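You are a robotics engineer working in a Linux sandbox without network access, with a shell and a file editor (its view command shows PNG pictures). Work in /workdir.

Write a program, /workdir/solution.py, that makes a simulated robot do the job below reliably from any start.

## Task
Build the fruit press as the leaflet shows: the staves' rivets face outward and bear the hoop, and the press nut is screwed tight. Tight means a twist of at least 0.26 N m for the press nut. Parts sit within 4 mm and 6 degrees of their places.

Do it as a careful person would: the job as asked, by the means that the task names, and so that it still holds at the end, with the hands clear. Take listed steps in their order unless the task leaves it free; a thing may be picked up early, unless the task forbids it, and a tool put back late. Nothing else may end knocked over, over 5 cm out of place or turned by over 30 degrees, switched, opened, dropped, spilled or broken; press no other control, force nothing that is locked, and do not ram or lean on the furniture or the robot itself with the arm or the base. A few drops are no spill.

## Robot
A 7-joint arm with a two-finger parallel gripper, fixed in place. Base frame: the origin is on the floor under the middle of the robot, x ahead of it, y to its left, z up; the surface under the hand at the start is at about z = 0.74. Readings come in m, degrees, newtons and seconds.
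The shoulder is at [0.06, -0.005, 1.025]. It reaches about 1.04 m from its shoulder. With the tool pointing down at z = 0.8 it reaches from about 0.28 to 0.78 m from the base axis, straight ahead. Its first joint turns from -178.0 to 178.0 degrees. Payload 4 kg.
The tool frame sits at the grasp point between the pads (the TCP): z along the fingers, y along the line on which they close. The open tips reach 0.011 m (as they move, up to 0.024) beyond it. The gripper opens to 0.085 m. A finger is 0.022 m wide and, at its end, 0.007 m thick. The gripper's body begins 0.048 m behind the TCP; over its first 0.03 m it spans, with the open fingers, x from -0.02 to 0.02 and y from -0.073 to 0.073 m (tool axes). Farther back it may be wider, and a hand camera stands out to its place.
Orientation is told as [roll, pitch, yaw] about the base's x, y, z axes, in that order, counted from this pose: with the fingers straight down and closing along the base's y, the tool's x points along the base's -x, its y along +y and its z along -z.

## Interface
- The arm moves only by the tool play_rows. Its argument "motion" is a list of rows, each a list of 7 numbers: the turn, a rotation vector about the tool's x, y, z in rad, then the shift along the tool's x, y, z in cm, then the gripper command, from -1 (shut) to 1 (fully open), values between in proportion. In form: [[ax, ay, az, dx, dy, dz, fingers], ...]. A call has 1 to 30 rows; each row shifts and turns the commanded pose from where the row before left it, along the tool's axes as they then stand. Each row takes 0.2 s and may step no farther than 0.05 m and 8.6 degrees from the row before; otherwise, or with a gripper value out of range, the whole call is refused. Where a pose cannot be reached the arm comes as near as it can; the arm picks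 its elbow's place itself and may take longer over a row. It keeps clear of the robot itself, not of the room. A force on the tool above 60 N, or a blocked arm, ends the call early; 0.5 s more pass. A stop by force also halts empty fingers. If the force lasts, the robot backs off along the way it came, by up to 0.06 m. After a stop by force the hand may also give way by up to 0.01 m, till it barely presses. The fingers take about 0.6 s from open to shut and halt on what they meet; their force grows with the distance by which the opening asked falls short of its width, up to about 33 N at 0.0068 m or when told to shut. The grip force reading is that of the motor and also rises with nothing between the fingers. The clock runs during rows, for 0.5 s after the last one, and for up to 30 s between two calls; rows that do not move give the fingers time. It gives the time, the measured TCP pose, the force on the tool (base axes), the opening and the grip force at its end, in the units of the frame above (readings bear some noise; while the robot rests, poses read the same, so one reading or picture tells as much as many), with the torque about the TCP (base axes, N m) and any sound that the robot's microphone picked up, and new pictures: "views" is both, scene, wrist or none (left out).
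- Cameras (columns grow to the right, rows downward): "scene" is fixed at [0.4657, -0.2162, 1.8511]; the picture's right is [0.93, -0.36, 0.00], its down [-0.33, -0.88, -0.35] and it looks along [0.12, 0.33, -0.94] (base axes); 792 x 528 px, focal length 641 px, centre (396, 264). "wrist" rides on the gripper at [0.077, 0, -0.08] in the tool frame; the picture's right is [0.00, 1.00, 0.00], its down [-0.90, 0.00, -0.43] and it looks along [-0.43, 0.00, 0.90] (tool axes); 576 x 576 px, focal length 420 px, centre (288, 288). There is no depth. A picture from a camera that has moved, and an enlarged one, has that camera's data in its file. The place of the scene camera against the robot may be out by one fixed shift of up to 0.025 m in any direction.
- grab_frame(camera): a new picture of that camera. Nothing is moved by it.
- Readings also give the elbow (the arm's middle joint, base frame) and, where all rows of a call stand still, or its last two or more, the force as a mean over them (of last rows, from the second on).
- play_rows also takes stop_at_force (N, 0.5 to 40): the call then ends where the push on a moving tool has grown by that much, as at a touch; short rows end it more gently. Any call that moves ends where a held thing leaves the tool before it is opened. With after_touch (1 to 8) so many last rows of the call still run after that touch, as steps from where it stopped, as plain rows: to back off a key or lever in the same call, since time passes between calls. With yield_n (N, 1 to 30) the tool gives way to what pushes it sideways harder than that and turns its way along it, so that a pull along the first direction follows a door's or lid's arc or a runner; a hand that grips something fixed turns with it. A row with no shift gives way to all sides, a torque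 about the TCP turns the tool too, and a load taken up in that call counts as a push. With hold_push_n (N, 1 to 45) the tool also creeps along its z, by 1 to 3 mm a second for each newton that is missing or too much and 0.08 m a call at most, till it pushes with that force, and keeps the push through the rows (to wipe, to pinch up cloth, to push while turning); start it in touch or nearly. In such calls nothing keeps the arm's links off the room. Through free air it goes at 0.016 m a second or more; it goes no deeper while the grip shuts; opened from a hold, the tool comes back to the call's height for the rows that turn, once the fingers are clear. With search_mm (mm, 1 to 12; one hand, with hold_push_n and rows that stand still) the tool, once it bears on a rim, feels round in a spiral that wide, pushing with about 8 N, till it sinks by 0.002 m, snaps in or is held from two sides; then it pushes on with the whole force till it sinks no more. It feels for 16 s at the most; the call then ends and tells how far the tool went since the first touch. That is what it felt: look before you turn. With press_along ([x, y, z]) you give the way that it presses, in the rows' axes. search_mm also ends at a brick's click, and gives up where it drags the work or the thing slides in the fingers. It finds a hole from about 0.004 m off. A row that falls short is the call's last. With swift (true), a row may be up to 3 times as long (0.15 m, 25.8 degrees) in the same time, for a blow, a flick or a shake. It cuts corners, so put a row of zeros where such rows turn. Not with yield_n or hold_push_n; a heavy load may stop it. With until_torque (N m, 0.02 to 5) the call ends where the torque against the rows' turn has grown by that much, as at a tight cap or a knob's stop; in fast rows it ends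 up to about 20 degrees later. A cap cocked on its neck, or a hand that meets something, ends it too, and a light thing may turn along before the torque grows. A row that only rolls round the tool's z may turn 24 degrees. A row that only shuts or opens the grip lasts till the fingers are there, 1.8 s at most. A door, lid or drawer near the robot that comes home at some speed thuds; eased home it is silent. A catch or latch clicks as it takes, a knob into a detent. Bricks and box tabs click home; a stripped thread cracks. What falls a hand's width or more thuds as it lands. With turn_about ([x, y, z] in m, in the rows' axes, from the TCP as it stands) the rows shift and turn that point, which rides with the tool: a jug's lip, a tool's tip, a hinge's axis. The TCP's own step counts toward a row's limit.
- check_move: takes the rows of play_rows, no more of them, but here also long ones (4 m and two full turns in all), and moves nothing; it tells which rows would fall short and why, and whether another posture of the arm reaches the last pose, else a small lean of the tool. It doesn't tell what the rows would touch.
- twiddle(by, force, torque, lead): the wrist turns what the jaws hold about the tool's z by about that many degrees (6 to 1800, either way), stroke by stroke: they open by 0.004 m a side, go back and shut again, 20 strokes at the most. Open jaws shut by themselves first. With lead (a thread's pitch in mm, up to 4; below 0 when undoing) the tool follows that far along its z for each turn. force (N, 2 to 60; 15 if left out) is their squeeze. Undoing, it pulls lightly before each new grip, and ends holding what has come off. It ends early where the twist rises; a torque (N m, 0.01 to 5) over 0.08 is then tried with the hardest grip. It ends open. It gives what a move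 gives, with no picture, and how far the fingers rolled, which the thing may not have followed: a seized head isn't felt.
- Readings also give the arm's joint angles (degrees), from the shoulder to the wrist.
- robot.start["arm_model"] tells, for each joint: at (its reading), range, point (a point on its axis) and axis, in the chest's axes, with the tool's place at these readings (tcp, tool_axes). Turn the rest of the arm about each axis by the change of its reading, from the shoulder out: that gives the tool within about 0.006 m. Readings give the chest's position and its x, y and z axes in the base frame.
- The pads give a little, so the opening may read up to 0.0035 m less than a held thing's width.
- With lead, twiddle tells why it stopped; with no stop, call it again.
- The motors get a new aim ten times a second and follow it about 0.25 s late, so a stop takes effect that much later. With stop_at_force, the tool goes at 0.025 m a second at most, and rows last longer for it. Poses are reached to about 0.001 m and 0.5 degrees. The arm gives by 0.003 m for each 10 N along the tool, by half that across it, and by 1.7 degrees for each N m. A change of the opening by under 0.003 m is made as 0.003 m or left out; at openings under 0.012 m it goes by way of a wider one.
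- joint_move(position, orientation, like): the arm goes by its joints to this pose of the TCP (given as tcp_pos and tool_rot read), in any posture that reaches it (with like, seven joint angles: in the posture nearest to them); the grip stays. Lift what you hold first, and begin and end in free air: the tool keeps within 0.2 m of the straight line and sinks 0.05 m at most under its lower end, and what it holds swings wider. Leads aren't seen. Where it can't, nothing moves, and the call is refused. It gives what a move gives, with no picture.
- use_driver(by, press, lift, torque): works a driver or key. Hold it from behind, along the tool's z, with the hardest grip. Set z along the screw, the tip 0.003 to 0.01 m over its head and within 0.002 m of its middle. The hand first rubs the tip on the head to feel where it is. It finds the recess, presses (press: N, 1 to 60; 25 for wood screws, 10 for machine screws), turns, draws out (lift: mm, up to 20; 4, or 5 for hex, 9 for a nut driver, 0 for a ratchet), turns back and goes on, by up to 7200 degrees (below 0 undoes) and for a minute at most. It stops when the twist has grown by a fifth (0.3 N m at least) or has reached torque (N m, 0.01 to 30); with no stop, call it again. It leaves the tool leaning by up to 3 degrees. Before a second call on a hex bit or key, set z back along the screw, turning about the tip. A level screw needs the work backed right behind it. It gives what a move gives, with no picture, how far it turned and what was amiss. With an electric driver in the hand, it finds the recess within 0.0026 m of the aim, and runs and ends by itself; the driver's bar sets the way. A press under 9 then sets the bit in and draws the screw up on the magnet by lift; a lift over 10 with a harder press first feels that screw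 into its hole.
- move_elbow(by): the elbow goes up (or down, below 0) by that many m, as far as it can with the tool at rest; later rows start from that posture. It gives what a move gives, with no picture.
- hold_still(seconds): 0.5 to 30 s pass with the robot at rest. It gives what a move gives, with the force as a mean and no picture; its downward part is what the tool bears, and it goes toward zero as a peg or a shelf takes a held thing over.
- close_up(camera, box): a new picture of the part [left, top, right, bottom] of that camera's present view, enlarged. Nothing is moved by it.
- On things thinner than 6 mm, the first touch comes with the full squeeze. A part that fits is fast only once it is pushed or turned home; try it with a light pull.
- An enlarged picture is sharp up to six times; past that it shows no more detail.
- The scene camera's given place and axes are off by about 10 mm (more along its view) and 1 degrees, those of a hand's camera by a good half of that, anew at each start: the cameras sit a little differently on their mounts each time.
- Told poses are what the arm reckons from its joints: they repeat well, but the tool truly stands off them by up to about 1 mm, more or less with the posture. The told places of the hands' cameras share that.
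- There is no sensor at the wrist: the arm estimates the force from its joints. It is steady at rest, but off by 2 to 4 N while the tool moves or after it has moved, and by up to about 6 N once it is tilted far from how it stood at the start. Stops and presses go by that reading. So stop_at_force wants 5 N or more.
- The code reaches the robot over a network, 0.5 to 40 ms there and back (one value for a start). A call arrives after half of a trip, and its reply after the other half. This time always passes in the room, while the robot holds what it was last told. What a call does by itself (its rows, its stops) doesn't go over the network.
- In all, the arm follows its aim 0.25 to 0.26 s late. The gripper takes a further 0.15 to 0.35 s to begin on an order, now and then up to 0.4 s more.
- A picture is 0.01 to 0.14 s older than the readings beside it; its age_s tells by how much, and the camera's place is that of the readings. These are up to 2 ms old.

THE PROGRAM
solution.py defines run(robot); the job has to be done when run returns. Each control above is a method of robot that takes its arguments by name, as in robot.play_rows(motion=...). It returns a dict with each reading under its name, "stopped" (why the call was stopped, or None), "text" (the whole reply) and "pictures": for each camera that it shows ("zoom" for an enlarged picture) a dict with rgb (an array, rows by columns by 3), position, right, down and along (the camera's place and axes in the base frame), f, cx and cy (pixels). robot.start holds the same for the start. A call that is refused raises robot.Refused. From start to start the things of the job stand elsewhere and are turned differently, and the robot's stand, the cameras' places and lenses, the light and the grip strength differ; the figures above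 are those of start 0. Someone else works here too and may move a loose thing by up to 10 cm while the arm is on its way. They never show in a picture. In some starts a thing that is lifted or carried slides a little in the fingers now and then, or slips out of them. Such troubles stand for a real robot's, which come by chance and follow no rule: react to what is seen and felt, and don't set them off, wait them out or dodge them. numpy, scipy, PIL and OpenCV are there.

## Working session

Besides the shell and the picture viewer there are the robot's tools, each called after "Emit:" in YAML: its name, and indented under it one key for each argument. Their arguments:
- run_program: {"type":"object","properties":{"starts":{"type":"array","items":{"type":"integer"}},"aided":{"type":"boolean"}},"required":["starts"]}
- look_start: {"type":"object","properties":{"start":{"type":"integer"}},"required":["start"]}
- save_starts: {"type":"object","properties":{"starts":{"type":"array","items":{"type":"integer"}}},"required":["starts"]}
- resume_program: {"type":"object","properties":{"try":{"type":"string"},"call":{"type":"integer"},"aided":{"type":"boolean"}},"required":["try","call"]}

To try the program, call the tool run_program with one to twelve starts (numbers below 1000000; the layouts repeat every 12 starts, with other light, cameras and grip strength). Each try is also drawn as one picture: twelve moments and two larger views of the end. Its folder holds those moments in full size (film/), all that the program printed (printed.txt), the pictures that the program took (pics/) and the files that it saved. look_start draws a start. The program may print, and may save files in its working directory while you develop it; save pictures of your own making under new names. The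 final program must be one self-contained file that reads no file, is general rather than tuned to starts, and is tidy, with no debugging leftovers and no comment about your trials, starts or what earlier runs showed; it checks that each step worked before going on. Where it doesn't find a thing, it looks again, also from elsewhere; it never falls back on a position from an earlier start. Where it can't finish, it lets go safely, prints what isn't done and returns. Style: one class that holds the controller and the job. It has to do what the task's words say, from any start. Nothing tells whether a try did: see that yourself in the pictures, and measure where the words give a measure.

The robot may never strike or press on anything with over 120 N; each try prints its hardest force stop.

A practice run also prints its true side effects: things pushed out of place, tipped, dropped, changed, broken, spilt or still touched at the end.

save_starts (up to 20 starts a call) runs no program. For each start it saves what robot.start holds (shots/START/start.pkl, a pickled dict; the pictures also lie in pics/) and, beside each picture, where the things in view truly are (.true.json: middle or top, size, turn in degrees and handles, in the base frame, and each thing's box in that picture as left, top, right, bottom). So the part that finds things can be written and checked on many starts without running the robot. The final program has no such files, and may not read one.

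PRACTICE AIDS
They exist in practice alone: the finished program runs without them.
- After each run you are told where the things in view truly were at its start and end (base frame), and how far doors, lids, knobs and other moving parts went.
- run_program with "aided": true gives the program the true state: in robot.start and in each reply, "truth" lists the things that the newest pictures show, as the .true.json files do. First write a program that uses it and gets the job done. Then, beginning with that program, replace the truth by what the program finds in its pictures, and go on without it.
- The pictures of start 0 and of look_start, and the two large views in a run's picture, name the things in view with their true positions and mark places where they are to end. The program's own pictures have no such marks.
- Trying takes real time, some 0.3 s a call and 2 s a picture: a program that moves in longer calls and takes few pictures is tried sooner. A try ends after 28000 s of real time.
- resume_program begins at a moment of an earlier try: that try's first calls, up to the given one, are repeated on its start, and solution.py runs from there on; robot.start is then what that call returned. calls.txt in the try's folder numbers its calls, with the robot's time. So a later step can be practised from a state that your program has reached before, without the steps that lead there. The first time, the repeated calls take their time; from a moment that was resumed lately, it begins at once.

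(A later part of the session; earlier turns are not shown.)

View /workdir/runs/050_start2084/film.png

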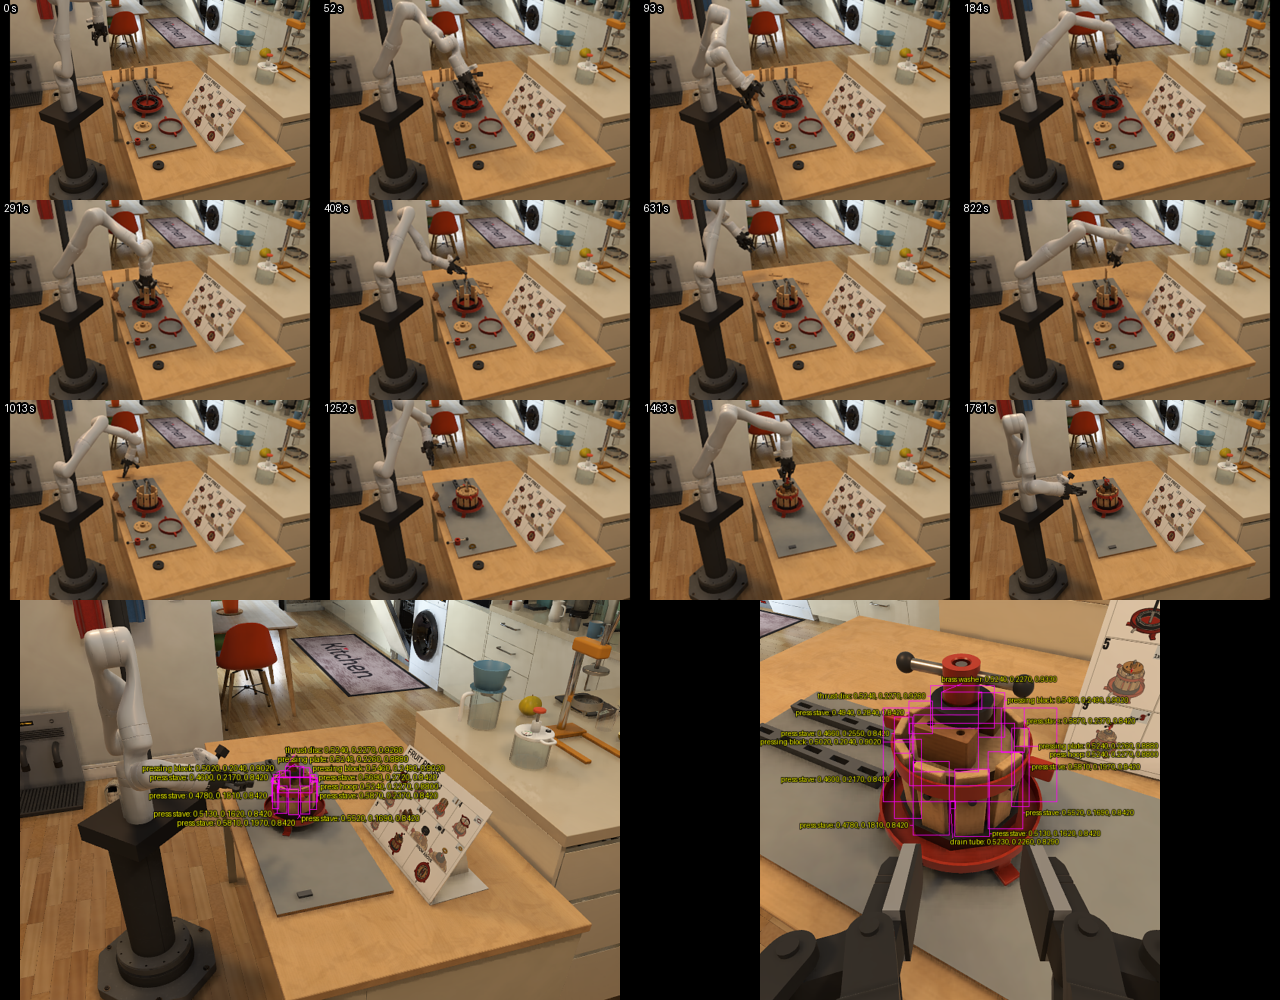

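```bash
cd /workdir; cat src/40_arm.py src/50_class.py
```

```text
# ---------------------------------------------------------------- the arm

DOWN = np.diag([-1.0, 1.0, -1.0])
LEAST_SPARE = rad(1.5)


def tool_pose(reading):
    return pose(reading['tcp_pos'], Rotation.from_euler('xyz', reading['tool_rot'], degrees=True).as_matrix() @ DOWN)


def arm_of(start):
    """The arm as shoulder, elbow and wrist, each a single point."""
    model = start['arm_model']
    points = np.array(model['point'] + [model['tcp']])
    lengths = [np.linalg.norm(points[j] - points[i]) for i, j in ((1, 3), (3, 5), (5, 7))]
    shoulder = np.r_[points[0, :2], points[1, 2]] + start['chest position']
    return Record(shoulder=shoulder, lengths=lengths, limits=rad(model['range']))


def forward(arm, q):
    """Tool pose, elbow and wrist at the joint angles q."""
    T, joints = pose(arm.shoulder), []
    for (twist, bend), length in zip(((q[0], q[1]), (-q[2], q[3]), (-q[4], q[5])), arm.lengths):
        T = T @ turn(Z, twist) @ turn(Y, bend) @ shift(z=length)
        joints.append(T[:3, 3])
    return T @ turn(Z, np.pi - q[6]), joints[0], joints[1]


def postures(arm, T, swivels):
    """Joint angles for a tool pose, one row for each swivel of the elbow away from straight up; None if too far."""
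    upper, fore, hand = arm.lengths
    span = T[:3, 3] - hand * T[:3, 2] - arm.shoulder
    reach = np.linalg.norm(span)
    if not upper - fore < reach < upper + fore:
        return None
    axes = frame(arm.shoulder, span, Z)[:3, :3]
    out = (upper ** 2 - fore ** 2 + reach ** 2) / (2 * reach)
    side = np.sqrt(upper ** 2 - out ** 2)
    e1 = np.c_[side * np.cos(swivels), side * np.sin(swivels), np.full(len(swivels), out)] @ axes.T / upper
    e2 = (span - upper * e1) / fore
    hinge = unit(np.cross(e1, e2))

    def twist_bend_twist(M, free):
        first, bend = np.arctan2(M[:, 1, 2], M[:, 0, 2]), np.arccos(np.clip(M[:, 2, 2], -1, 1))
        last = np.arctan2(M[:, 2, 1], -M[:, 2, 0])
        flip = np.abs((first, last)[free]) > rad((125, 90)[free])
        wrapped = [(a + np.pi * flip + np.pi) % (2 * np.pi) - np.pi for a in (first, last)]
        return wrapped[0], np.where(flip, -bend, bend), wrapped[1]

    q1, q2, q3 = twist_bend_twist(np.stack([np.cross(hinge, e1), hinge, e1], 2), 1)
    q5, q6, q7 = twist_bend_twist(np.stack([np.cross(hinge, e2), hinge, e2], 1) @ T[:3, :3] * (-1, -1, 1), 0)
    return np.c_[q1, q2, -q3, np.arccos(np.clip(dot(e1, e2), -1, 1)), -q5, q6, -q7]


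def posture(arm, T, spare=rad(5)):
    """The most comfortable joint angles for a tool pose and their strain (0 is easy).

    Gives (None, inf) if a joint has too little to spare."""
    swivels = rad([0, -12, 12, -24, 24])
    q = postures(arm, T, swivels)
    if q is None:
        return None, np.inf
    room = np.minimum(q - arm.limits[:, 0], arm.limits[:, 1] - q) - spare
    room[:, 3] = np.minimum(room[:, 3], q[:, 3] - rad(17) - spare)
    strain = np.maximum(1 - room / rad(22), 0).sum(1) + 2 * np.abs(swivels) + np.maximum(np.abs(q[:, 4]) - rad(60), 0)
    strain[(room < 0).any(1)] = np.inf
    best = np.argmin(strain)
    return (q[best], strain[best]) if np.isfinite(strain[best]) else (None, np.inf)


def between(A, B, step=0.045, angle=rad(8)):
    """Evenly spaced poses after A up to B."""
    twist = twist_between(A, B)
    count = int(max(1, np.ceil(np.linalg.norm(twist[3:]) / step), np.ceil(np.linalg.norm(twist[:3]) / angle)))
    return [nudged(A, twist * k / count) for k in range(1, count + 1)]


def rows_for(start, poses, fingers):
    moves = [inv(a) @ b for a, b in zip([start] + poses, poses)]
    return [[*map(float, rotvec(move)), *map(float, 100 * move[:3, 3]), float(fingers)] for move in moves]


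def twist_between(A, B):
    return np.r_[rotvec(B[:3, :3] @ A[:3, :3].T), B[:3, 3] - A[:3, 3]]


def stride(A, B, step):
    """The move from A to B as a share of what one row may do, if no point of the hand is to go much beyond step."""
    distance, angle = apart(A, B)
    return max(distance / step, angle / min(rad(8), step / 0.12))


def effort(q1, q2):
    return (np.abs(q1 - q2) * (1.6, 1.6, 0.3, 1, 0.7, 1, 1)).max()



class PressBuilder:
    """Drives the arm and builds the fruit press."""

    def __init__(self, robot):
        self.robot = robot
        self.arm = arm_of(robot.start)
        self.reading = robot.start
        self.aim = self.tool
        self.fingers = 1.0
        picture = robot.start['pictures']['wrist']
        self.told_axes = self.tool[:3, :3].T @ camera_pose(picture)[:3, :3]
        self.mount = inv(self.tool) @ camera_pose(picture)
        self.press = None
        self.drift = np.eye(4)
        self.surroundings = shape()
        self.parts = []
        self.held = None
        self.missing = []
        self.mishaps = []
        self.fresh_looks = 6
        self.surveys = 0
        self.located = self.reviewed = self.balked = self.tight = False
        self.views = []
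        self.grey = 0.0
        self.settled = True
        self.lens = {'f': picture['f'], 'centre': np.array([picture['cx'], picture['cy']]),
                     'size': np.array(picture['rgb'].shape[1::-1])}

    # ------------------------------------------------------------ moving

    @property
    def tool(self):
        return tool_pose(self.reading)

    @property
    def base(self):
        """The pose of the press's base, which stands free on the board and may have drifted from where it was."""
        return self.press @ self.drift

    def play(self, poses, free=True, **options):
        """Runs through the poses; returns whether all were played. In free air the aim is trimmed to the readings."""
        for i in range(0, len(poses), 30):
            batch = poses[i:i + 30]
            self.reading = self.robot.play_rows(motion=rows_for(self.aim, batch, self.fingers), **options)
            self.settled = False
            distance, angle = apart(batch[-1], self.tool)
            if self.reading['stopped'] or distance > 0.015 or angle > rad(3):
                self.aim = self.tool
                return False
            self.aim = batch[-1]
        if free:
            self.aim = nudged(self.aim, 0.25 * twist_between(self.aim, self.tool))
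        return True

    def glide(self, T):
        """A straight move through free air."""
        return self.play(between(self.aim, T, 0.03))

    def settle(self):
        if not self.settled:
            self.reading, self.settled = self.robot.hold_still(seconds=0.5), True

    def inch(self, T, step, force=None):
        """A straight move that makes up for how far the arm stands off its aim; returns whether it went all the way."""
        poses = between(self.aim, nudged(T, twist_between(self.tool, self.aim)), step)
        return self.play(poses, free=False, **({'stop_at_force': force} if force else {}))

    def set_opening(self, opening):
        self.fingers = float(np.clip(2 * opening / FULL_OPENING - 1, -1, 1))

    def grip(self, opening):
        self.set_opening(opening)
        self.play([self.aim], free=False)

    def fixtures(self):
        return join(placed(BASE, self.base), placed(BENCH, self.press))

    def world(self, but=()):
        """Everything that stands still, as one shape."""
        return join(self.fixtures(), self.surroundings, shapes_of(without(self.parts, [self.held, *but])))

    def load(self):
        """The solids that move with the tool."""
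        hand = join(hand_at(self.reading['width']), hand_at((self.fingers + 1) / 2 * FULL_OPENING))
        if self.held:
            return join(hand, placed(only(SHAPES[self.held.kind], 'boxes', 'drums'), self.held.in_hand))
        return hand

    def joints(self, T):
        """The joint angles of the arm's simple model at a pose near the present one."""
        now = rad(self.reading['joint angles'])
        options = postures(self.arm, T, rad(steps(90, 3)))
        if options is None:
            return now
        options = np.r_[options, options * (1, 1, 1, 1, 1, -1, 1) + np.pi * np.array([0, 0, 0, 0, 1, 0, 1])]
        options += np.round((now - options) / (2 * np.pi)) * 2 * np.pi
        return options[np.argmin(np.linalg.norm(options - now, axis=1))]

    def route(self, start, goal, solids, cloud):
        """Poses along a clear path between two postures, raised at the shoulder as far as needed; or None."""
        first, last = forward(self.arm, start)[0], forward(self.arm, goal)[0]
        ends = [(T, clearance(solids, T, cloud, self.press)) for T in (first, last)]
        for rise, ramp in ((0, 0.3), (0.12, 0.3), (0.24, 0.25), (0.24, 0.08), (0.4, 0.25), (0.4, 0.08), (0.6, 0.12)):
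            def at(s):
                along = np.clip((s - 0.6 * (0.3 - ramp)) / (1 - 1.2 * (0.3 - ramp)), 0, 1)
                lift = rise * np.sin(np.pi / 2 * min(1, s / 0.3, (1 - s) / 0.3))
                return forward(self.arm, start + (goal - start) * along - lift * np.eye(7)[1])[0]

            poses, s, gap = [first], 0.0, ends[0][1]
            while s < 1 and len(poses) < 200:
                step = min(1 - s, 0.25)
                while True:
                    T = at(s + step)
                    excess = stride(poses[-1], T, np.clip(gap, 0.012, 0.045))
                    if excess <= 1:
                        break
                    step *= 0.93 / excess
                s, gap = s + step, clearance(solids, T, cloud, self.press)
                poses.append(T)
                if gap < min([0.028] + [g - 0.002 + 0.15 * apart(T, end)[0] for end, g in ends]):
                    break
            else:
                if s >= 1:
                    return poses[1:]
        return None

    def escapes(self, T, solids, cloud):
        """Short straight ways from a pose into open space, each as a list of poses, the handiest first."""
        here, gap = posture(self.arm, T, LEAST_SPARE)[0], clearance(solids, T, cloud, self.press)
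        ways = [(max(0.028 - gap, 0), [T])]
        for move in (0.035 * Z, -0.04 * T[:3, 2], 0.07 * Z, -0.08 * T[:3, 2], 0.12 * Z):
            poses = between(T, shift(*move) @ T, 0.018)
            gaps, there = [clearance(solids, P, cloud, self.press) for P in poses], posture(self.arm, poses[-1])[0]
            handy = there is not None and (here is None or effort(here, there) < 1.2)
            if handy and min(gaps) > min(gap - 3 * MM, 0.012):
                ways.append((max(0.028 - gaps[-1], 0) + 0.05 * np.linalg.norm(move), [T] + poses))
        return [poses for _, poses in sorted(ways, key=lambda way: way[0])]

    def path(self, T):
        """Poses along a clear path from the present aim to T."""
        solids, cloud = self.load(), self.world().cloud
        ways = list(itertools.product(*[enumerate(self.escapes(end, solids, cloud)) for end in (self.aim, T)]))
        for (_, out), (_, back) in sorted(ways, key=lambda pair: pair[0][0] + pair[1][0])[:10]:
            poses = self.route(self.joints(out[-1]), posture(self.arm, back[-1], LEAST_SPARE)[0], solids, cloud)
            if poses:
                return out[1:] + between(out[-1], poses[0], 0.048, rad(8.5)) + poses[1:] + back[-2::-1]
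        raise RuntimeError('there is no clear path')

    def sidestep(self):
        """Goes a little way toward the open space over the press, and so away from the robot's body, if it can."""
        way = unit(self.press[:3, 3] + 0.3 * Z - self.aim[:3, 3])
        poses, solids, cloud = between(self.aim, shift(*0.1 * way) @ self.aim, 0.02), self.load(), self.world().cloud
        self.play(list(itertools.takewhile(lambda T: self.reachable(T, solids, cloud, 0.02), poses)))

    def travel(self, T):
        """Goes to a pose by a clear path."""
        if posture(self.arm, T, LEAST_SPARE)[0] is None:
            raise RuntimeError('a pose is out of reach')
        for _ in range(3):
            if self.play(self.path(T)):
                return
            if self.held:
                self.check_grip()
            if self.reading['stopped']:
                raise RuntimeError('the arm was stopped: ' + str(self.reading['stopped']))
            self.sidestep()
        raise RuntimeError('the arm falls short of a pose')

    def reachable(self, T, solids, cloud, margin):
        in_reach = posture(self.arm, T, LEAST_SPARE)[0] is not None
        return in_reach and clearance(solids, T, cloud, self.press, margin + MM) >= margin

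    # ------------------------------------------------------------ looking

    def snap(self, box=None):
        """A wrist picture, or an enlarged part of it."""
        self.settle()
        if box is None:
            picture = self.robot.grab_frame(camera='wrist')['pictures']['wrist']
        else:
            picture = self.robot.close_up(camera='wrist', box=box)['pictures']['zoom']
        tool = pose(self.reading['tcp_pos'], camera_pose(picture)[:3, :3] @ self.told_axes.T)
        view = make_view(picture, tool @ self.mount, placed(hand_in_view(self.reading['width']), tool), self.grey)
        view.tool = tool
        return view

    def viewpoint(self, target, distance, azimuth, slant, roll):
        """The tool pose that shows the target, above the fingers in the picture, from this direction."""
        out = bearing(azimuth) * np.sin(slant) + Z * np.cos(slant)
        eye = frame(target + out * distance, -out, bearing(azimuth - np.pi / 2)) @ turn(Z, roll) @ turn(X, rad(-9))
        return eye @ inv(self.mount)

    def visit(self, poses):
        """Goes to each pose that can be reached, the nearest first, and yields there."""
        left = [(T, posture(self.arm, T, LEAST_SPARE)[0]) for T in poses]
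        while left:
            now = rad(self.reading['joint angles'])
            T, _ = left.pop(int(np.argmin([effort(now, q) for _, q in left])))
            try:
                self.travel(T)
            except RuntimeError:
                continue
            yield T

    def pictures_from(self, poses):
        return [self.snap() for _ in self.visit(poses)]

    def choose_views(self, points, aims, distance, count, slants=(30,), blockers=None, known=(), faces=None):
        """Up to count viewpoints that, with the known views, show the points from as many sides as can be.

        faces are the directions in which the points look, if they lie on flat faces."""
        sides = np.array([bearing(a) for a in np.arange(8) * np.pi / 4])

        def worth(eye):
            local = apply(inv(eye), points)
            u, v = (local[:, :2] / np.maximum(local[:, 2:], 1e-3) * self.lens['f'] / self.lens['centre']).T
            seen = (np.abs(u) < 0.92) & (v > -0.92) & ((v < 0.15) | ((v < 0.75) & (np.abs(u) < 0.35)))
            if blockers is not None:
                seen &= ~hidden(points, eye[:3, 3], blockers)
            out = eye[:3, 3] - points
            sharp = np.minimum(distance / np.linalg.norm(out, axis=1), 1) ** 2
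            if faces is not None:
                sharp *= np.clip(dot(unit(out), faces) / 0.3, 0.05, 1)
            return (seen * sharp)[:, None] * np.clip(0.25 + unit(out) @ sides.T / 0.5, 0.1, 1)

        options, azimuths, rolls = [], np.arange(10) * np.pi / 5, np.arange(4) * np.pi / 2
        for aim, azimuth, slant, roll in itertools.product(aims, azimuths, slants, rolls):
            T = self.viewpoint(aim, distance, azimuth, rad(slant), roll)
            q, strain = posture(self.arm, T)
            if q is not None and strain < 1.2:
                options.append((T, q, worth(T @ self.mount)))
        solids, cloud = self.load(), self.world().cloud
        have = sum((worth(view.eye) for view in known), np.zeros((len(points), 8)))
        chosen, postures_so_far = [], [rad(self.reading['joint angles'])]
        while options and len(chosen) < count:
            gains = [(np.exp(-have) * (1 - np.exp(-w))).sum() / (1 + 0.12 * min(effort(q, p) for p in postures_so_far))
                     for _, q, w in options]
            for i in np.argsort(gains)[::-1]:
                T, q, w = options[i]
                options[i] = None
                if clearance(solids, T, cloud, self.press) > 0.03:
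                    chosen.append(T)
                    postures_so_far.append(q)
                    have = have + w
                    break
            options = [option for option in options if option is not None]
        return chosen

    def locate_press(self):
        """Finds the press and, from several views of it, the wrist camera's true place on the hand."""
        picture = self.robot.start['pictures']['scene']
        scene = make_view(picture, camera_pose(picture))
        for guess in red_places(scene, TABLE_GUESS + 0.05) + [0.6 * bearing(a) for a in rad([0, 30, -30, 60, -60])]:
            self.press = shift(guess[0], guess[1], TABLE_GUESS - TABLE)
            self.surroundings = unexplored(self.press)
            for _ in self.visit(self.choose_views(self.press[None, :3, 3], [self.press[:3, 3]], 0.48, 1, (15, 25))):
                ring, found = find_ring(self.snap(), self.press, 0.14)
                if found > 0.6 and self.measure_press(ring):
                    return True
        return False

    def measure_press(self, ring):
        """Looks at the ring from all round, fits the press and the camera's mount, and returns whether they agree."""
        self.press = pose(ring[:3, 3]) @ turn(Z, heading(ring[:3, 0]))
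        self.surroundings = unexplored(self.press)
        centre, solids, cloud = self.press[:3, 3], self.load(), self.world().cloud
        back, poses = heading(-centre), []
        for azimuth, slant, roll in ((0, 40, 180), (-70, 32, 180), (70, 32, 180), (100, 32, 0), (-100, 32, 0),
                                     (180, 18, 0), (30, 30, 0)):
            options = [self.viewpoint(centre, distance, back + rad(azimuth), rad(slant - less), rad(roll))
                       for distance in (0.36, 0.41) for less in (0, 12)]
            poses += [T for T in options if self.reachable(T, solids, cloud, 0.03)][:1]
        views, rings, wide = [], [], []
        for _ in self.visit(poses):
            wide.append(self.snap())
            view = self.snap(zoom_box(wide[-1], centre, 0.115))
            ring, found = find_ring(view, self.press, 0.028)
            if found > 0.6:
                views.append(view)
                rings.append(ring)
        if len(views) < 4:
            return False
        T, mount = rough_mount(views, rings, self.mount)
        T, mount = calibrate(RING, T, views, mount, (3, 2.5, 2, 1.5, 1.2, 1, 0.8))
        for view in wide:
            view.eye = view.tool @ mount
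        turns = [T @ turn(Z, k * np.pi / 5) for k in range(10)]
        T = max(turns, key=lambda T: rate(join(RACKS, BOARD_EDGE), T, wide, np.zeros((1, 6)), 1.5 * MM)[0])
        self.press, self.mount = calibrate(join(BASE, BENCH), T, views + wide, mount, (1.5, 1.2, 1, 0.8, 0.7))
        self.views = wide
        return all(fit(RING, self.press, [view], (0.8,), give=[1e-5] * 6)[1] > 0.7 for view in views)

    def survey(self):
        """Takes pictures of the board and the table round it from many sides, and finds in them what is missing.

        Each new survey looks from another slant, and makes do with fainter signs of a part."""
        slant, least_credit = (30, 42, 20)[self.surveys % 3], max(0.38 - 0.01 * self.surveys, 0.3)
        self.surveys += 1
        points = apply(self.press, [(x, y, BOARD) for x in steps(0.55, 0.05) for y in steps(0.25, 0.05) + 0.04
                                    if x < 0.05 or (y < 0.2 and round(x / 0.05) % 2)])
        aims = apply(self.press, [(x, y, BOARD) for x in steps(0.45, 0.15) for y in (-0.1, 0.04, 0.18)])
        views, self.views = self.views, []
        views += self.pictures_from(self.choose_views(points, aims, 0.40, 22 - len(views), [slant], known=views))
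        self.grey = board_tint(views, self.press)
        for view in views:
            view.grey = self.grey
        picture = self.robot.grab_frame(camera='scene')['pictures']['scene']
        scene = make_view(picture, camera_pose(picture))
        scene.grey = board_tint([scene], self.press)
        self.surroundings = backdrop(views + [scene], self.press)
        self.take_stock(views, apply(self.press, (0, 0.06, 0)), (0.62, 0.28), least_credit)

    def look_round(self, centre, radius, count):
        """Takes pictures of a spot from several sides and brings what is known of the parts there up to date."""
        points = centre + radius * np.array([(x, y, 0) for x in steps(0.8, 0.4) for y in steps(0.8, 0.4)])
        poses = self.choose_views(points, [centre], 0.22 + radius, count, (20, 35, 50), self.world())
        self.take_stock(self.pictures_from(poses), centre, (radius + 0.03, radius + 0.03), 0.48)

    def inspect(self, stave):
        """Looks at a stave's faces till it is sure where the rivet is."""
        stave.inspected, blockers = True, join(self.world([stave]), placed(SLAT, stave.T))
        open_ways = stave.signs > stave.signs[0] - 3
        heads, faces = rivet_places(stave.T)[open_ways], np.array([stave.T @ flip for flip in FLIPS])[open_ways, :3, 1]
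        for _ in self.visit(self.choose_views(heads, [stave.T[:3, 3]], 0.25, 4, (15, 30, 50), blockers, faces=faces)):
            self.confirm(stave, self.snap())
            if stave.sure:
                return

    def fitted(self, *kinds):
        """The parts that are in their places; only those of some kinds, if any are given."""
        return [p for p in self.parts if p.fitted and (p.kind in kinds or not kinds)]

    def loose(self):
        return [p for p in self.parts if not p.fitted]

    def lacking(self):
        return {kind: count - sum(p.kind == kind for p in self.parts) for kind, count in COUNTS.items()}

    def lose(self, part):
        """Takes a part off the list of those whose places are known."""
        self.parts = without(self.parts, [part])
        self.missing.append(part)
        self.held = None if part is self.held else self.held

    def follow_base(self, views):
        """Notes where the base and the parts in it have gone, if the views clearly show that it has been nudged."""
        blockers, shifts = shapes_of(self.parts), steps(0.009, 0.0015)
        if sum(len(trace(placed(RING, self.base), view, blockers).points) for view in views) < 400:
            return
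        T, _ = best_of(RING, self.base, views, twist_grid(rz=rad(steps(6, 1.5)), x=shifts, y=shifts), MM, blockers)
        T, found = fit(RING, T, views, (2, 1.2, 0.8), blockers, (1e-5, 1e-5, 0.02, 0.002, 0.002, 1e-5))
        if found > max(0.5, 0.12 + fit(RING, self.base, views, (0.8,), blockers, [1e-5] * 6)[1]):
            for part in self.fitted():
                part.T = T @ inv(self.base) @ part.T
            self.drift = inv(self.press) @ T

    def take_stock(self, views, centre, reach, least_credit):
        """Checks the loose parts round the centre against new views, and looks in them for the lacking parts."""
        self.follow_base(views)
        for part in list(self.parts):
            if not part.fitted and (np.abs(self.press[:3, :2].T @ (part.T[:3, 3] - centre)) < reach).all():
                seen = candidate(part.kind, part.T, views, self.world([part]))
                if seen.credit > 0.45 and len(seen.views) > 2:
                    part.T, part.views = seen.T, seen.views[:6]
                elif len(showing(views, part.T[:3, 3])) > 2:
                    self.lose(part)
        hints = self.missing + [Record(kind=p.kind, T=T) for p in self.missing if p.kind == self.due() != 'stave'
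                                for T in self.seats(p.kind)]
        found = detect(views, self.press, self.world(), self.lacking(), centre, reach, hints, least_credit)
        for part in found:
            former = min([p for p in self.missing if p.kind == part.kind], key=lambda p: apart(p.T, part.T)[0],
                         default=None)
            if former:
                self.missing = without(self.missing, [former])
                part.moves, part.setbacks = former.moves, former.setbacks
            part.fitted, part.views = self.in_place(part), part.views[:6]
        self.parts += found
        for view in views:
            view.maps.clear()
```

```bash
cd /workdir; cat src/55_plan.py
```

```text
    # ------------------------------------------------------------ planning

    def headroom(self, kind, T, cloud):
        """How far a part has to rise from T to be well above what stands close by."""
        skin = apply(T, SHAPES[kind].cloud)
        near = cloud[np.abs(cloud[:, :2] - T[:2, 3]).max(1) < 0.15]
        close = np.isfinite(cKDTree(skin[::3, :2]).query(near[:, :2], distance_upper_bound=0.04)[0])
        return max(0.045, near[close, 2].max(initial=0) + 0.024 - skin[:, 2].min())

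    def site(self, kind, T, cloud, name, cost=0.0, entry=0.0, drop=0.0, lifts=None):
        """A place where a part lies or may be put.

        entry is how far above T the part first meets what guides it, and drop how far below T it comes to rest."""
        far = np.linalg.norm(cloud[:, :2] - T[:2, 3], axis=1)
        cloud = cloud[far < np.interp(cloud[:, 2] - self.press[2, 3], (-0.03, 0.1), (0.2, 0.5))]
        lifts = lifts or [Z * self.headroom(kind, T, cloud)]
        return Record(kind=kind, T=T, name=name, cost=cost, entry=entry, drop=drop, lifts=lifts, cloud=cloud, known={})

    def things_near(self, part, reach):
        near = [p for p in without(self.parts, [part]) if apart(p.T, part.T)[0] < reach]
        return [self.fixtures()] + [shapes_of([p]) for p in near]

    def source(self, part, T):
        """The site from which a loose part is taken if it lies at T; None if it cannot be lifted there."""
        first = way_out(part.kind, T, self.things_near(part, 0.22 + apart(T, part.T)[0]))
        if first is None:
            return None
        cloud = self.world([part]).cloud
        rise = self.headroom(part.kind, shift(*first) @ T, cloud) - 0.012
        return self.site(part.kind, T, cloud, 'source', lifts=[first, first + rise * Z])

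    def vacant(self, part, T, margin):
        """Whether the part could come down to T without touching a loose part."""
        solids = shapes_of(p for p in without(self.loose(), [part]) if apart(p.T, T)[0] < 0.3)
        return all(gap_between(part.kind, shift(z=z) @ T, solids) > margin for z in (0, 0.02, 0.04, 0.07, 0.1))

    def seats(self, kind):
        """The places of a kind of part in the press; those of the blocks follow the plate's pegs."""
        base = self.base
        for plate in self.fitted('plate') if kind == 'block' else []:
            base = pose((*plate.T[:2, 3], self.press[2, 3])) @ turn(Z, heading(plate.T[:3, 0]))
        return seats_of(kind, base)

    def goal_sites(self, part):
        """The free places of a part in the press, in each way that it may be turned there."""
        kind, cloud, sites = part.kind, self.world([part]).cloud, []
        taken = [p.T[:3, 3] for p in without(self.fitted(kind), [part])]
        drop, lead = WASHER_DROP * (kind == 'washer'), PLATE_LEAD * (kind == 'plate')
        for T in self.seats(kind):
            others = np.linalg.norm(np.reshape(taken, (-1, 3)) - T[:3, 3], axis=1)
            if others.min(initial=1) > 0.015 and self.vacant(part, T, MM):
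                entry = (SEATS[kind][1] - SEATS[kind][0]) * MM + underside(kind, T) - drop
                site = self.site(kind, shift(z=drop) @ T @ turn(Z, lead), cloud, 'press', entry=entry, drop=drop)
                sites += [changed(site, T=site.T @ R, cost=0.3 * (R[2, 2] * part.T[2, 2] < -0.5))
                          for R in likenesses(kind)]
        return sites

    def rack_sites(self, part):
        """The free slots of the racks, for a stave with its rivet end up; toward the robot if it could not be seen."""
        cloud, sites = self.world([part]).cloud, []
        for x, y in RACK_SLOTS:
            T = self.press @ shift(x * MM, y * MM, BOARD + 55 * MM)
            elsewhere = part is self.held or part.T[2, 2] < 0.9 or apart(part.T, T)[0] > 0.015
            if elsewhere and self.vacant(part, T, 6 * MM):
                site = self.site('stave', T, cloud, 'rack', 1.5 * (part.inspected and not part.sure), RACK_TOP - BOARD)
                sites += [site, changed(site, T=T @ turn(Z, np.pi), cost=0.0)]
        return sites

    def flat_sites(self, part, attitudes, margin=0.008):
        """Roomy spots in easy reach on the bare board or table, for a part in each attitude and turned all round."""
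        kind, cloud, sites = part.kind, self.world([part]).cloud, []
        spots = apply(self.press, [(x, y, 0) for x in steps(0.52, 0.02) for y in steps(0.2, 0.02) + 0.06])
        spots[:, 2] = ground(self.press, spots)
        obstacles = cKDTree(cloud[:, :2])
        for R, k in itertools.product(attitudes, range(12)):
            R = turn(Z, k * np.pi / 6) @ R
            outline_points = apply(R, SHAPES[kind].cloud)[::len(SHAPES[kind].cloud) // 30, :2]
            room = obstacles.query(spots[:, None, :2] + outline_points, distance_upper_bound=0.1)[0].min(1)
            awkward = np.abs(np.linalg.norm(spots[:, :2], axis=1) - 0.56) / 0.2 + 3 * np.exp(-room / 0.025)
            awkward += (spots[:, 2] < self.press[2, 3] + BOARD) * 0.3
            for i in peaks(spots, (room > margin) / (1 + awkward), 0.12, 3):
                T = pose(spots[i] + Z * (underside(kind, R) + 3 * MM)) @ R
                sites.append(self.site(kind, T, cloud, 'flat', 0.5 * awkward[i], drop=3 * MM))
        return sites

    def rough_costs(self, site, poses):
        """For many grasps at once, a lower bound of what it costs to use them at a site."""
        tools = site.T @ poses
        leans = np.arccos(np.clip(-tools[:, 2, 2], -1, 1))
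        reach = np.linalg.norm(tools[:, :3, 3] - self.arm.lengths[2] * tools[:, :3, 2] - self.arm.shoulder, axis=1)
        possible = (leans < STEEPEST) & (reach < 0.985 * sum(self.arm.lengths[:2]))
        return np.where(possible, site.cost + (leans / rad(65)) ** 2, np.inf)

    def access(self, site, grasp, width):
        """How deep a grasp may go at a site with a wide and with a narrow gap, and what reaching there costs."""
        T = site.T @ grasp
        key = (np.rint(T * 2000).astype(int).tobytes(), width)
        if key not in site.known:
            site.known[key] = self.try_access(site, T, width) or (-1, -1, np.inf)
        return site.known[key]

    def try_access(self, site, T, width, gap=NARROW_GAP):
        """The same for a pose of the tool; None if the hand or the arm has no room there."""
        span = apply(T, hand_corners(width))
        depth = ((span[:, 2] - ground(self.press, span) - ground_margin(site, T)) / -T[2, 2]).min()
        local = apply(inv(T), site.cloud)
        heights, local = site.cloud[local[:, 2] > -0.3, 2], local[local[:, 2] > -0.3]
        narrow = min(depth, free_depth(local, width, gap))
        if narrow < DEPTHS[0]:
            return None
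        there = T @ shift(z=min(narrow, 0.015))
        reached = [posture(self.arm, P) for P in (there, there @ shift(z=-STANDOFF), shift(*site.lifts[-1]) @ there)]
        if any(q is None or effort(q, reached[0][0]) > 1.2 for q, _ in reached):
            return None
        _, elbow, wrist = forward(self.arm, reached[0][0])
        forearm = shape(drums=np.r_[(elbow + wrist) / 2, unit(elbow - wrist), self.arm.lengths[1] / 2 + 0.04, 0.06])
        if distances(site.cloud[site.cloud[:, 2] > wrist[2] - 0.08], forearm).min(initial=1) < 0.01:
            return None
        above = local[heights > span[:, 2].min() - 0.03]
        for a, b in zip([np.zeros(3)] + site.lifts, site.lifts):
            for share in spread(0, 1, 0.009 / np.linalg.norm(b - a))[1:]:
                narrow = min(narrow, free_depth(above - (a + share * (b - a)) @ T[:3, :3], width, gap))
        cost = 0.5 * max(strain for _, strain in reached)
        cost += 0.5 * sum(apart(T, P)[1] < rad(12) and (np.abs(apply(inv(T), P[:3, 3])) < (0.01, 0.01, 0.04)).all()
                          for P in self.mishaps) ** 2
        if site.entry:
            cost += min(self.blindness(site, T @ shift(z=min(narrow, 0.008)), width) / (0.5 * MM), 6)
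        return min(narrow, free_depth(local, width, WIDE_GAP)), narrow, cost

    def blindness(self, site, tool, width):
        """How far out the wrist camera may be about where the held part's foot is, just before it enters its guide."""
        raised = shift(z=site.entry + 7 * MM)
        tool, T = raised @ tool, raised @ site.T
        view = Record(eye=tool @ self.mount, **self.lens, hand=placed(hand_in_view(width), tool))
        blockers = join(placed(only(RING, 'drums'), self.base),
                        *[placed(only(SHAPES[p.kind], 'boxes'), p.T) for p in self.fitted()])
        t = trace(placed(only(body_of(site.kind), 'wire', 'rods', 'balls', 'boxes', 'drums'), T), view, blockers)

        def slides(points):
            swing = np.cross(tool[:3, 1], points - tool[:3, 3])
            return np.stack(np.broadcast_arrays(swing, tool[:3, 0], tool[:3, 2]), -2)

        J = dot(slides(t.points), ways_across(view, t)[:, None])
        foot = slides(T[:3, 3] - Z * underside(site.kind, T))[:, :2]
        certainty = J.T @ J / (0.5 * MM) ** 2 + np.diag(np.array([0.1, 0.005, 0.005]) ** -2)
        return np.sqrt(np.trace(foot.T @ np.linalg.inv(certainty) @ foot))

    def transfer(self, source, targets, ceiling, onward=None, grasps=None):
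        """The cheapest way, below the ceiling, to take a part from its source to one of the targets with one grasp.

        onward(target) is the cost of going on from there."""
        grasps, later = grasps or grasps_of(source.kind), {}
        least = grasps.costs.min(1)
        taking = least + self.rough_costs(source, grasps.poses)
        bounds = np.reshape([taking + self.rough_costs(t, grasps.poses) for t in targets], (len(targets), len(least)))
        queue = [(bounds[t, g], 0, t, g) for t, g in zip(*np.nonzero(bounds < ceiling))]
        heapq.heapify(queue)
        while queue:
            cost, stage, t, g = heapq.heappop(queue)
            if cost > ceiling:
                break
            wide, narrow, extra = self.access(source, grasps.poses[g], grasps.widths[g])
            limit = 1.0
            if stage:
                _, limit, more = self.access(targets[t], grasps.poses[g], grasps.widths[g])
                extra += more
            holds = np.where(DEPTHS <= min(narrow, limit), grasps.costs[g] + 0.6 * (DEPTHS > wide), np.inf)
            depth = DEPTHS[np.argmin(holds)]
            if stage == 3 or (stage == 2 and onward is None):
                return Record(source=source, target=targets[t], grasp=grasps.poses[g] @ shift(z=depth),
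                              width=grasps.widths[g], gap=WIDE_GAP if depth <= wide else NARROW_GAP, cost=cost)
            if stage == 2:
                later[t] = later[t] if t in later else onward(targets[t])
                extra += later[t]
            cost = bounds[t, g] - least[g] + holds.min() + extra
            if cost < ceiling:
                heapq.heappush(queue, (cost, stage + 1, t, g))
        return None

    def upright_sites(self, part):
        """Places where a part can wait, the right way up, for a better grasp."""
        if part.kind == 'stave':
            return self.rack_sites(part)
        return self.flat_sites(part, [UPSIDE_DOWN if part.T[2, 2] < 0 and part.kind not in ONE_WAY_UP else np.eye(4)])

    def lying_sites(self, part):
        return self.flat_sites(part, LYING.get(part.kind, []))

    def onward(self, targets, ceiling, otherwise=np.inf):
        """A function that tells what it costs to go on from a site to the best of the targets."""
        def cost(site):
            move = self.transfer(changed(site, T=shift(z=-site.drop) @ site.T, cost=0.0, drop=0.0), targets, ceiling)
            return 0.25 * move.cost if move else otherwise
        return cost

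    def at_rest(self, part, T, things):
        """The pose in which a part that has slid to T comes to lie."""
        if part.kind != 'stave':
            return T
        R = LYING['stave'][int(T[2, 1] < 0)]
        height = ground(self.press, T[:3, 3]) + underside('stave', R)
        flat = shift(*T[:2, 3], height) @ turn(Z, heading(T[:3, 2]) - heading(R[:3, 2])) @ R
        return flat if min(gap_between('stave', flat, s) for s in things) > -MM else T

    def crowding(self, part, cloud):
        """A function that tells how hemmed in, or how far off, the part would be at a pose."""
        heights = cloud[:, 2] - self.press[2, 3]
        trees = {level: [cKDTree(cloud[heights > level + above, :2]) for above in (3 * MM, 25 * MM)]
                 for level in (TABLE, BOARD)}

        def cost(T):
            points = apply(T, SHAPES[part.kind].cloud[::7])[:, :2]
            low, tall = trees[BOARD if ground(self.press, T[:3, 3]) > self.press[2, 3] + TABLE + MM else TABLE]
            near = np.exp(-low.query(points)[0] / 0.012) + np.exp(-tall.query(points)[0] / 0.03)
            crosswise = abs(np.cross(T[:3, 2], unit(T[:3, 3] * (1, 1, 0)))[2])
            return near.mean() + max(np.hypot(*T[:2, 3]) - 0.68, 0) / 0.2 * (0.6 + crosswise)
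        return cost

    def pushes(self, part):
        """The pushes that the hand has room for, with how much freer each leaves the part, the best first."""
        things, cloud, options = self.things_near(part, 0.35), self.world([part]).cloud, []
        crowding, chance = self.crowding(part, cloud), np.random.default_rng(part.moves)
        back = inv(self.press)
        brink = min(TABLE_FRONT + 0.04, apply(back, part.T[:3, 3])[1] - 3 * MM)
        for spot, inward, way in push_lines(part.kind, part.T):
            poses = list(itertools.islice(sliding(part.kind, part.T, spot, inward, way, things), 24))
            for count in (n for n in (2, 3, 5, 8, 12, 17, 24) if n <= len(poses)):
                after = self.at_rest(part, poses[count - 1], things)
                if apply(back, after[:3, 3])[1] > brink:
                    top = min(spot[2], apply(after @ inv(part.T), spot)[2])
                    options.append(Record(gain=crowding(part.T) - crowding(after) - 0.7 * count * PUSH_STEP,
                                          line=(*spot[:2], round(top, 3), *way),
                                          slide=way * (count * PUSH_STEP + RUN_UP), after=after))

        @functools.cache
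        def tools(line):
            way = np.array(line[3:])
            return [(tool, free_slide(tool, way, cloud)) for tool in pushing_poses(part.kind, part.T, line[:3], way)]

        for push in sorted(options, key=lambda push: chance.uniform(0, 0.03 * part.moves) - push.gain):
            site = self.site(part.kind, part.T, cloud, 'push', lifts=[push.slide])
            for tool in (tool for tool, room in tools(push.line) if room >= np.linalg.norm(push.slide)):
                _, depth, cost = self.try_access(site, tool, 0.0, 0.0) or (-1, -1, np.inf)
                if depth >= 0 and cost < 1.5:
                    yield changed(push, part=part, grasp=inv(part.T) @ tool, way='push')
                    break

    def freeing_push(self, part):
        """A push along the ground after which a part can be grasped."""
        spots = self.flat_sites(part, LYING['stave'] if part.kind == 'stave' else [pose(axes=part.T[:3, :3])])
        for push in itertools.islice(self.pushes(part), 10):
            site = push.gain > 0 and self.source(part, push.after)
            if site and (self.transfer(site, spots, 4.5)
                         or self.transfer(site, spots, 4.0, grasps=rough_grasps(part.kind, push.after, NARROW_GRASP))):
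                return push
        return None

    def easing_push(self, part):
        """A push along the ground that leaves a part clearly freer, while that has not been tried too often."""
        push = next(self.pushes(part), None) if part.moves < 10 else None
        return push if push and push.gain > 0.05 else None

    def rough_move(self, part, widest):
        """A move that takes a part as it lies to a roomy spot."""
        source, spots = self.source(part, part.T), self.flat_sites(part, [pose(axes=part.T[:3, :3])], 0.02)
        onward = self.onward(self.upright_sites(part), 4.0, 1.5)
        move = source and self.transfer(source, spots, 12.0, onward, rough_grasps(part.kind, part.T, widest))
        return move and changed(move, part=part, way='rough')

    def turnover(self, part):
        """A move that takes an upturned plate by its rim and lays it down the right way up."""
        if part.kind != 'plate' or part.T[2, 2] > -0.9:
            return None
        spots, cloud = self.flat_sites(part, [turn(Y, -TIPPING)], 0.02), self.world([part]).cloud
        sources = [self.site('plate', part.T @ turn(Z, k * np.pi / 12) @ TIPPED, cloud, 'source') for k in range(24)]
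        moves = (self.transfer(source, spots, 12.0, grasps=RIM_GRASPS) for source in sources)
        move = min(filter(None, moves), key=lambda move: move.cost, default=None)
        return move and changed(move, part=part, grasp=inv(part.T) @ move.source.T @ move.grasp, way='rough')

    def next_move(self, parts, their_turn=True):
        """The best move that brings one of the parts nearer to its place, or into it if it is their turn; or None.

        A part goes to its place, else to where it can wait upright, else to where it can lie, the easy ways first."""
        def rank(part):
            return part.setbacks // 2, not guided(part.kind, inv(self.press) @ part.T), -part.T[2, 3]

        options, finders = [], (self.goal_sites, self.upright_sites, self.lying_sites)
        for part in sorted(parts, key=rank):
            if source := self.source(part, part.T):
                options.append((part, source, [functools.cache(functools.partial(f, part)) for f in finders]))
        for ceilings, onward_ceiling in (({0: 4.0, 1: 4.5}, 4.0), ({2: 5.5}, 4.0), ({0: 8.0, 1: 8.0, 2: 9.0}, 8.0)):
            for (part, source, sites), (stage, ceiling) in itertools.product(options, ceilings.items()):
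                onward = self.onward(sites[stage - 1](), onward_ceiling) if stage else None
                move = (stage or (part.sure and their_turn)) and self.transfer(source, sites[stage](), ceiling, onward)
                if move:
                    return changed(move, part=part, way='firm')
        resorts = (self.turnover, lambda p: self.rough_move(p, NARROW_GRASP if p.kind == 'stave' else FULL_OPENING),
                   self.freeing_push, self.easing_push, lambda p: self.rough_move(p, FULL_OPENING))
        return next(filter(None, (resort(part) for resort in resorts for part in parts)), None)

    def refuges(self, part):
        """Lists of sites for the held part: in its usual attitudes, as it hangs now, and under an upright hand."""
        if part.firm:
            yield self.upright_sites(part) + self.lying_sites(part)
        for axes in (self.tool[:3, :3], DOWN):
            sites = self.flat_sites(part, [pose(axes=axes @ part.in_hand[:3, :3])], 0.02)
            for z in (0, 0.01, 0.025):
                yield [changed(site, T=shift(z=z) @ site.T, drop=site.drop + z) for site in sites]

    def refuge(self):
        """The best site at which the held part can be left with the grasp as it is, from a little height if need be."""
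        for sites in self.refuges(self.held):
            costs = [self.grasp_cost(site, inv(self.held.in_hand), self.reading['width']) for site in sites]
            if min(costs, default=np.inf) < np.inf:
                return sites[np.argmin(costs)]
        raise RuntimeError(f'there is nowhere to put the {self.held.kind} down')

    def grasp_cost(self, site, grasp, width):
        """What it costs to be at a site with a grasp that is no longer free to choose."""
        cost = self.rough_costs(site, grasp[None])[0]
        _, depth, more = self.access(site, grasp, width) if cost < np.inf else (-1, -1, 0)
        return cost + more if depth > -1.5 * MM else np.inf
```

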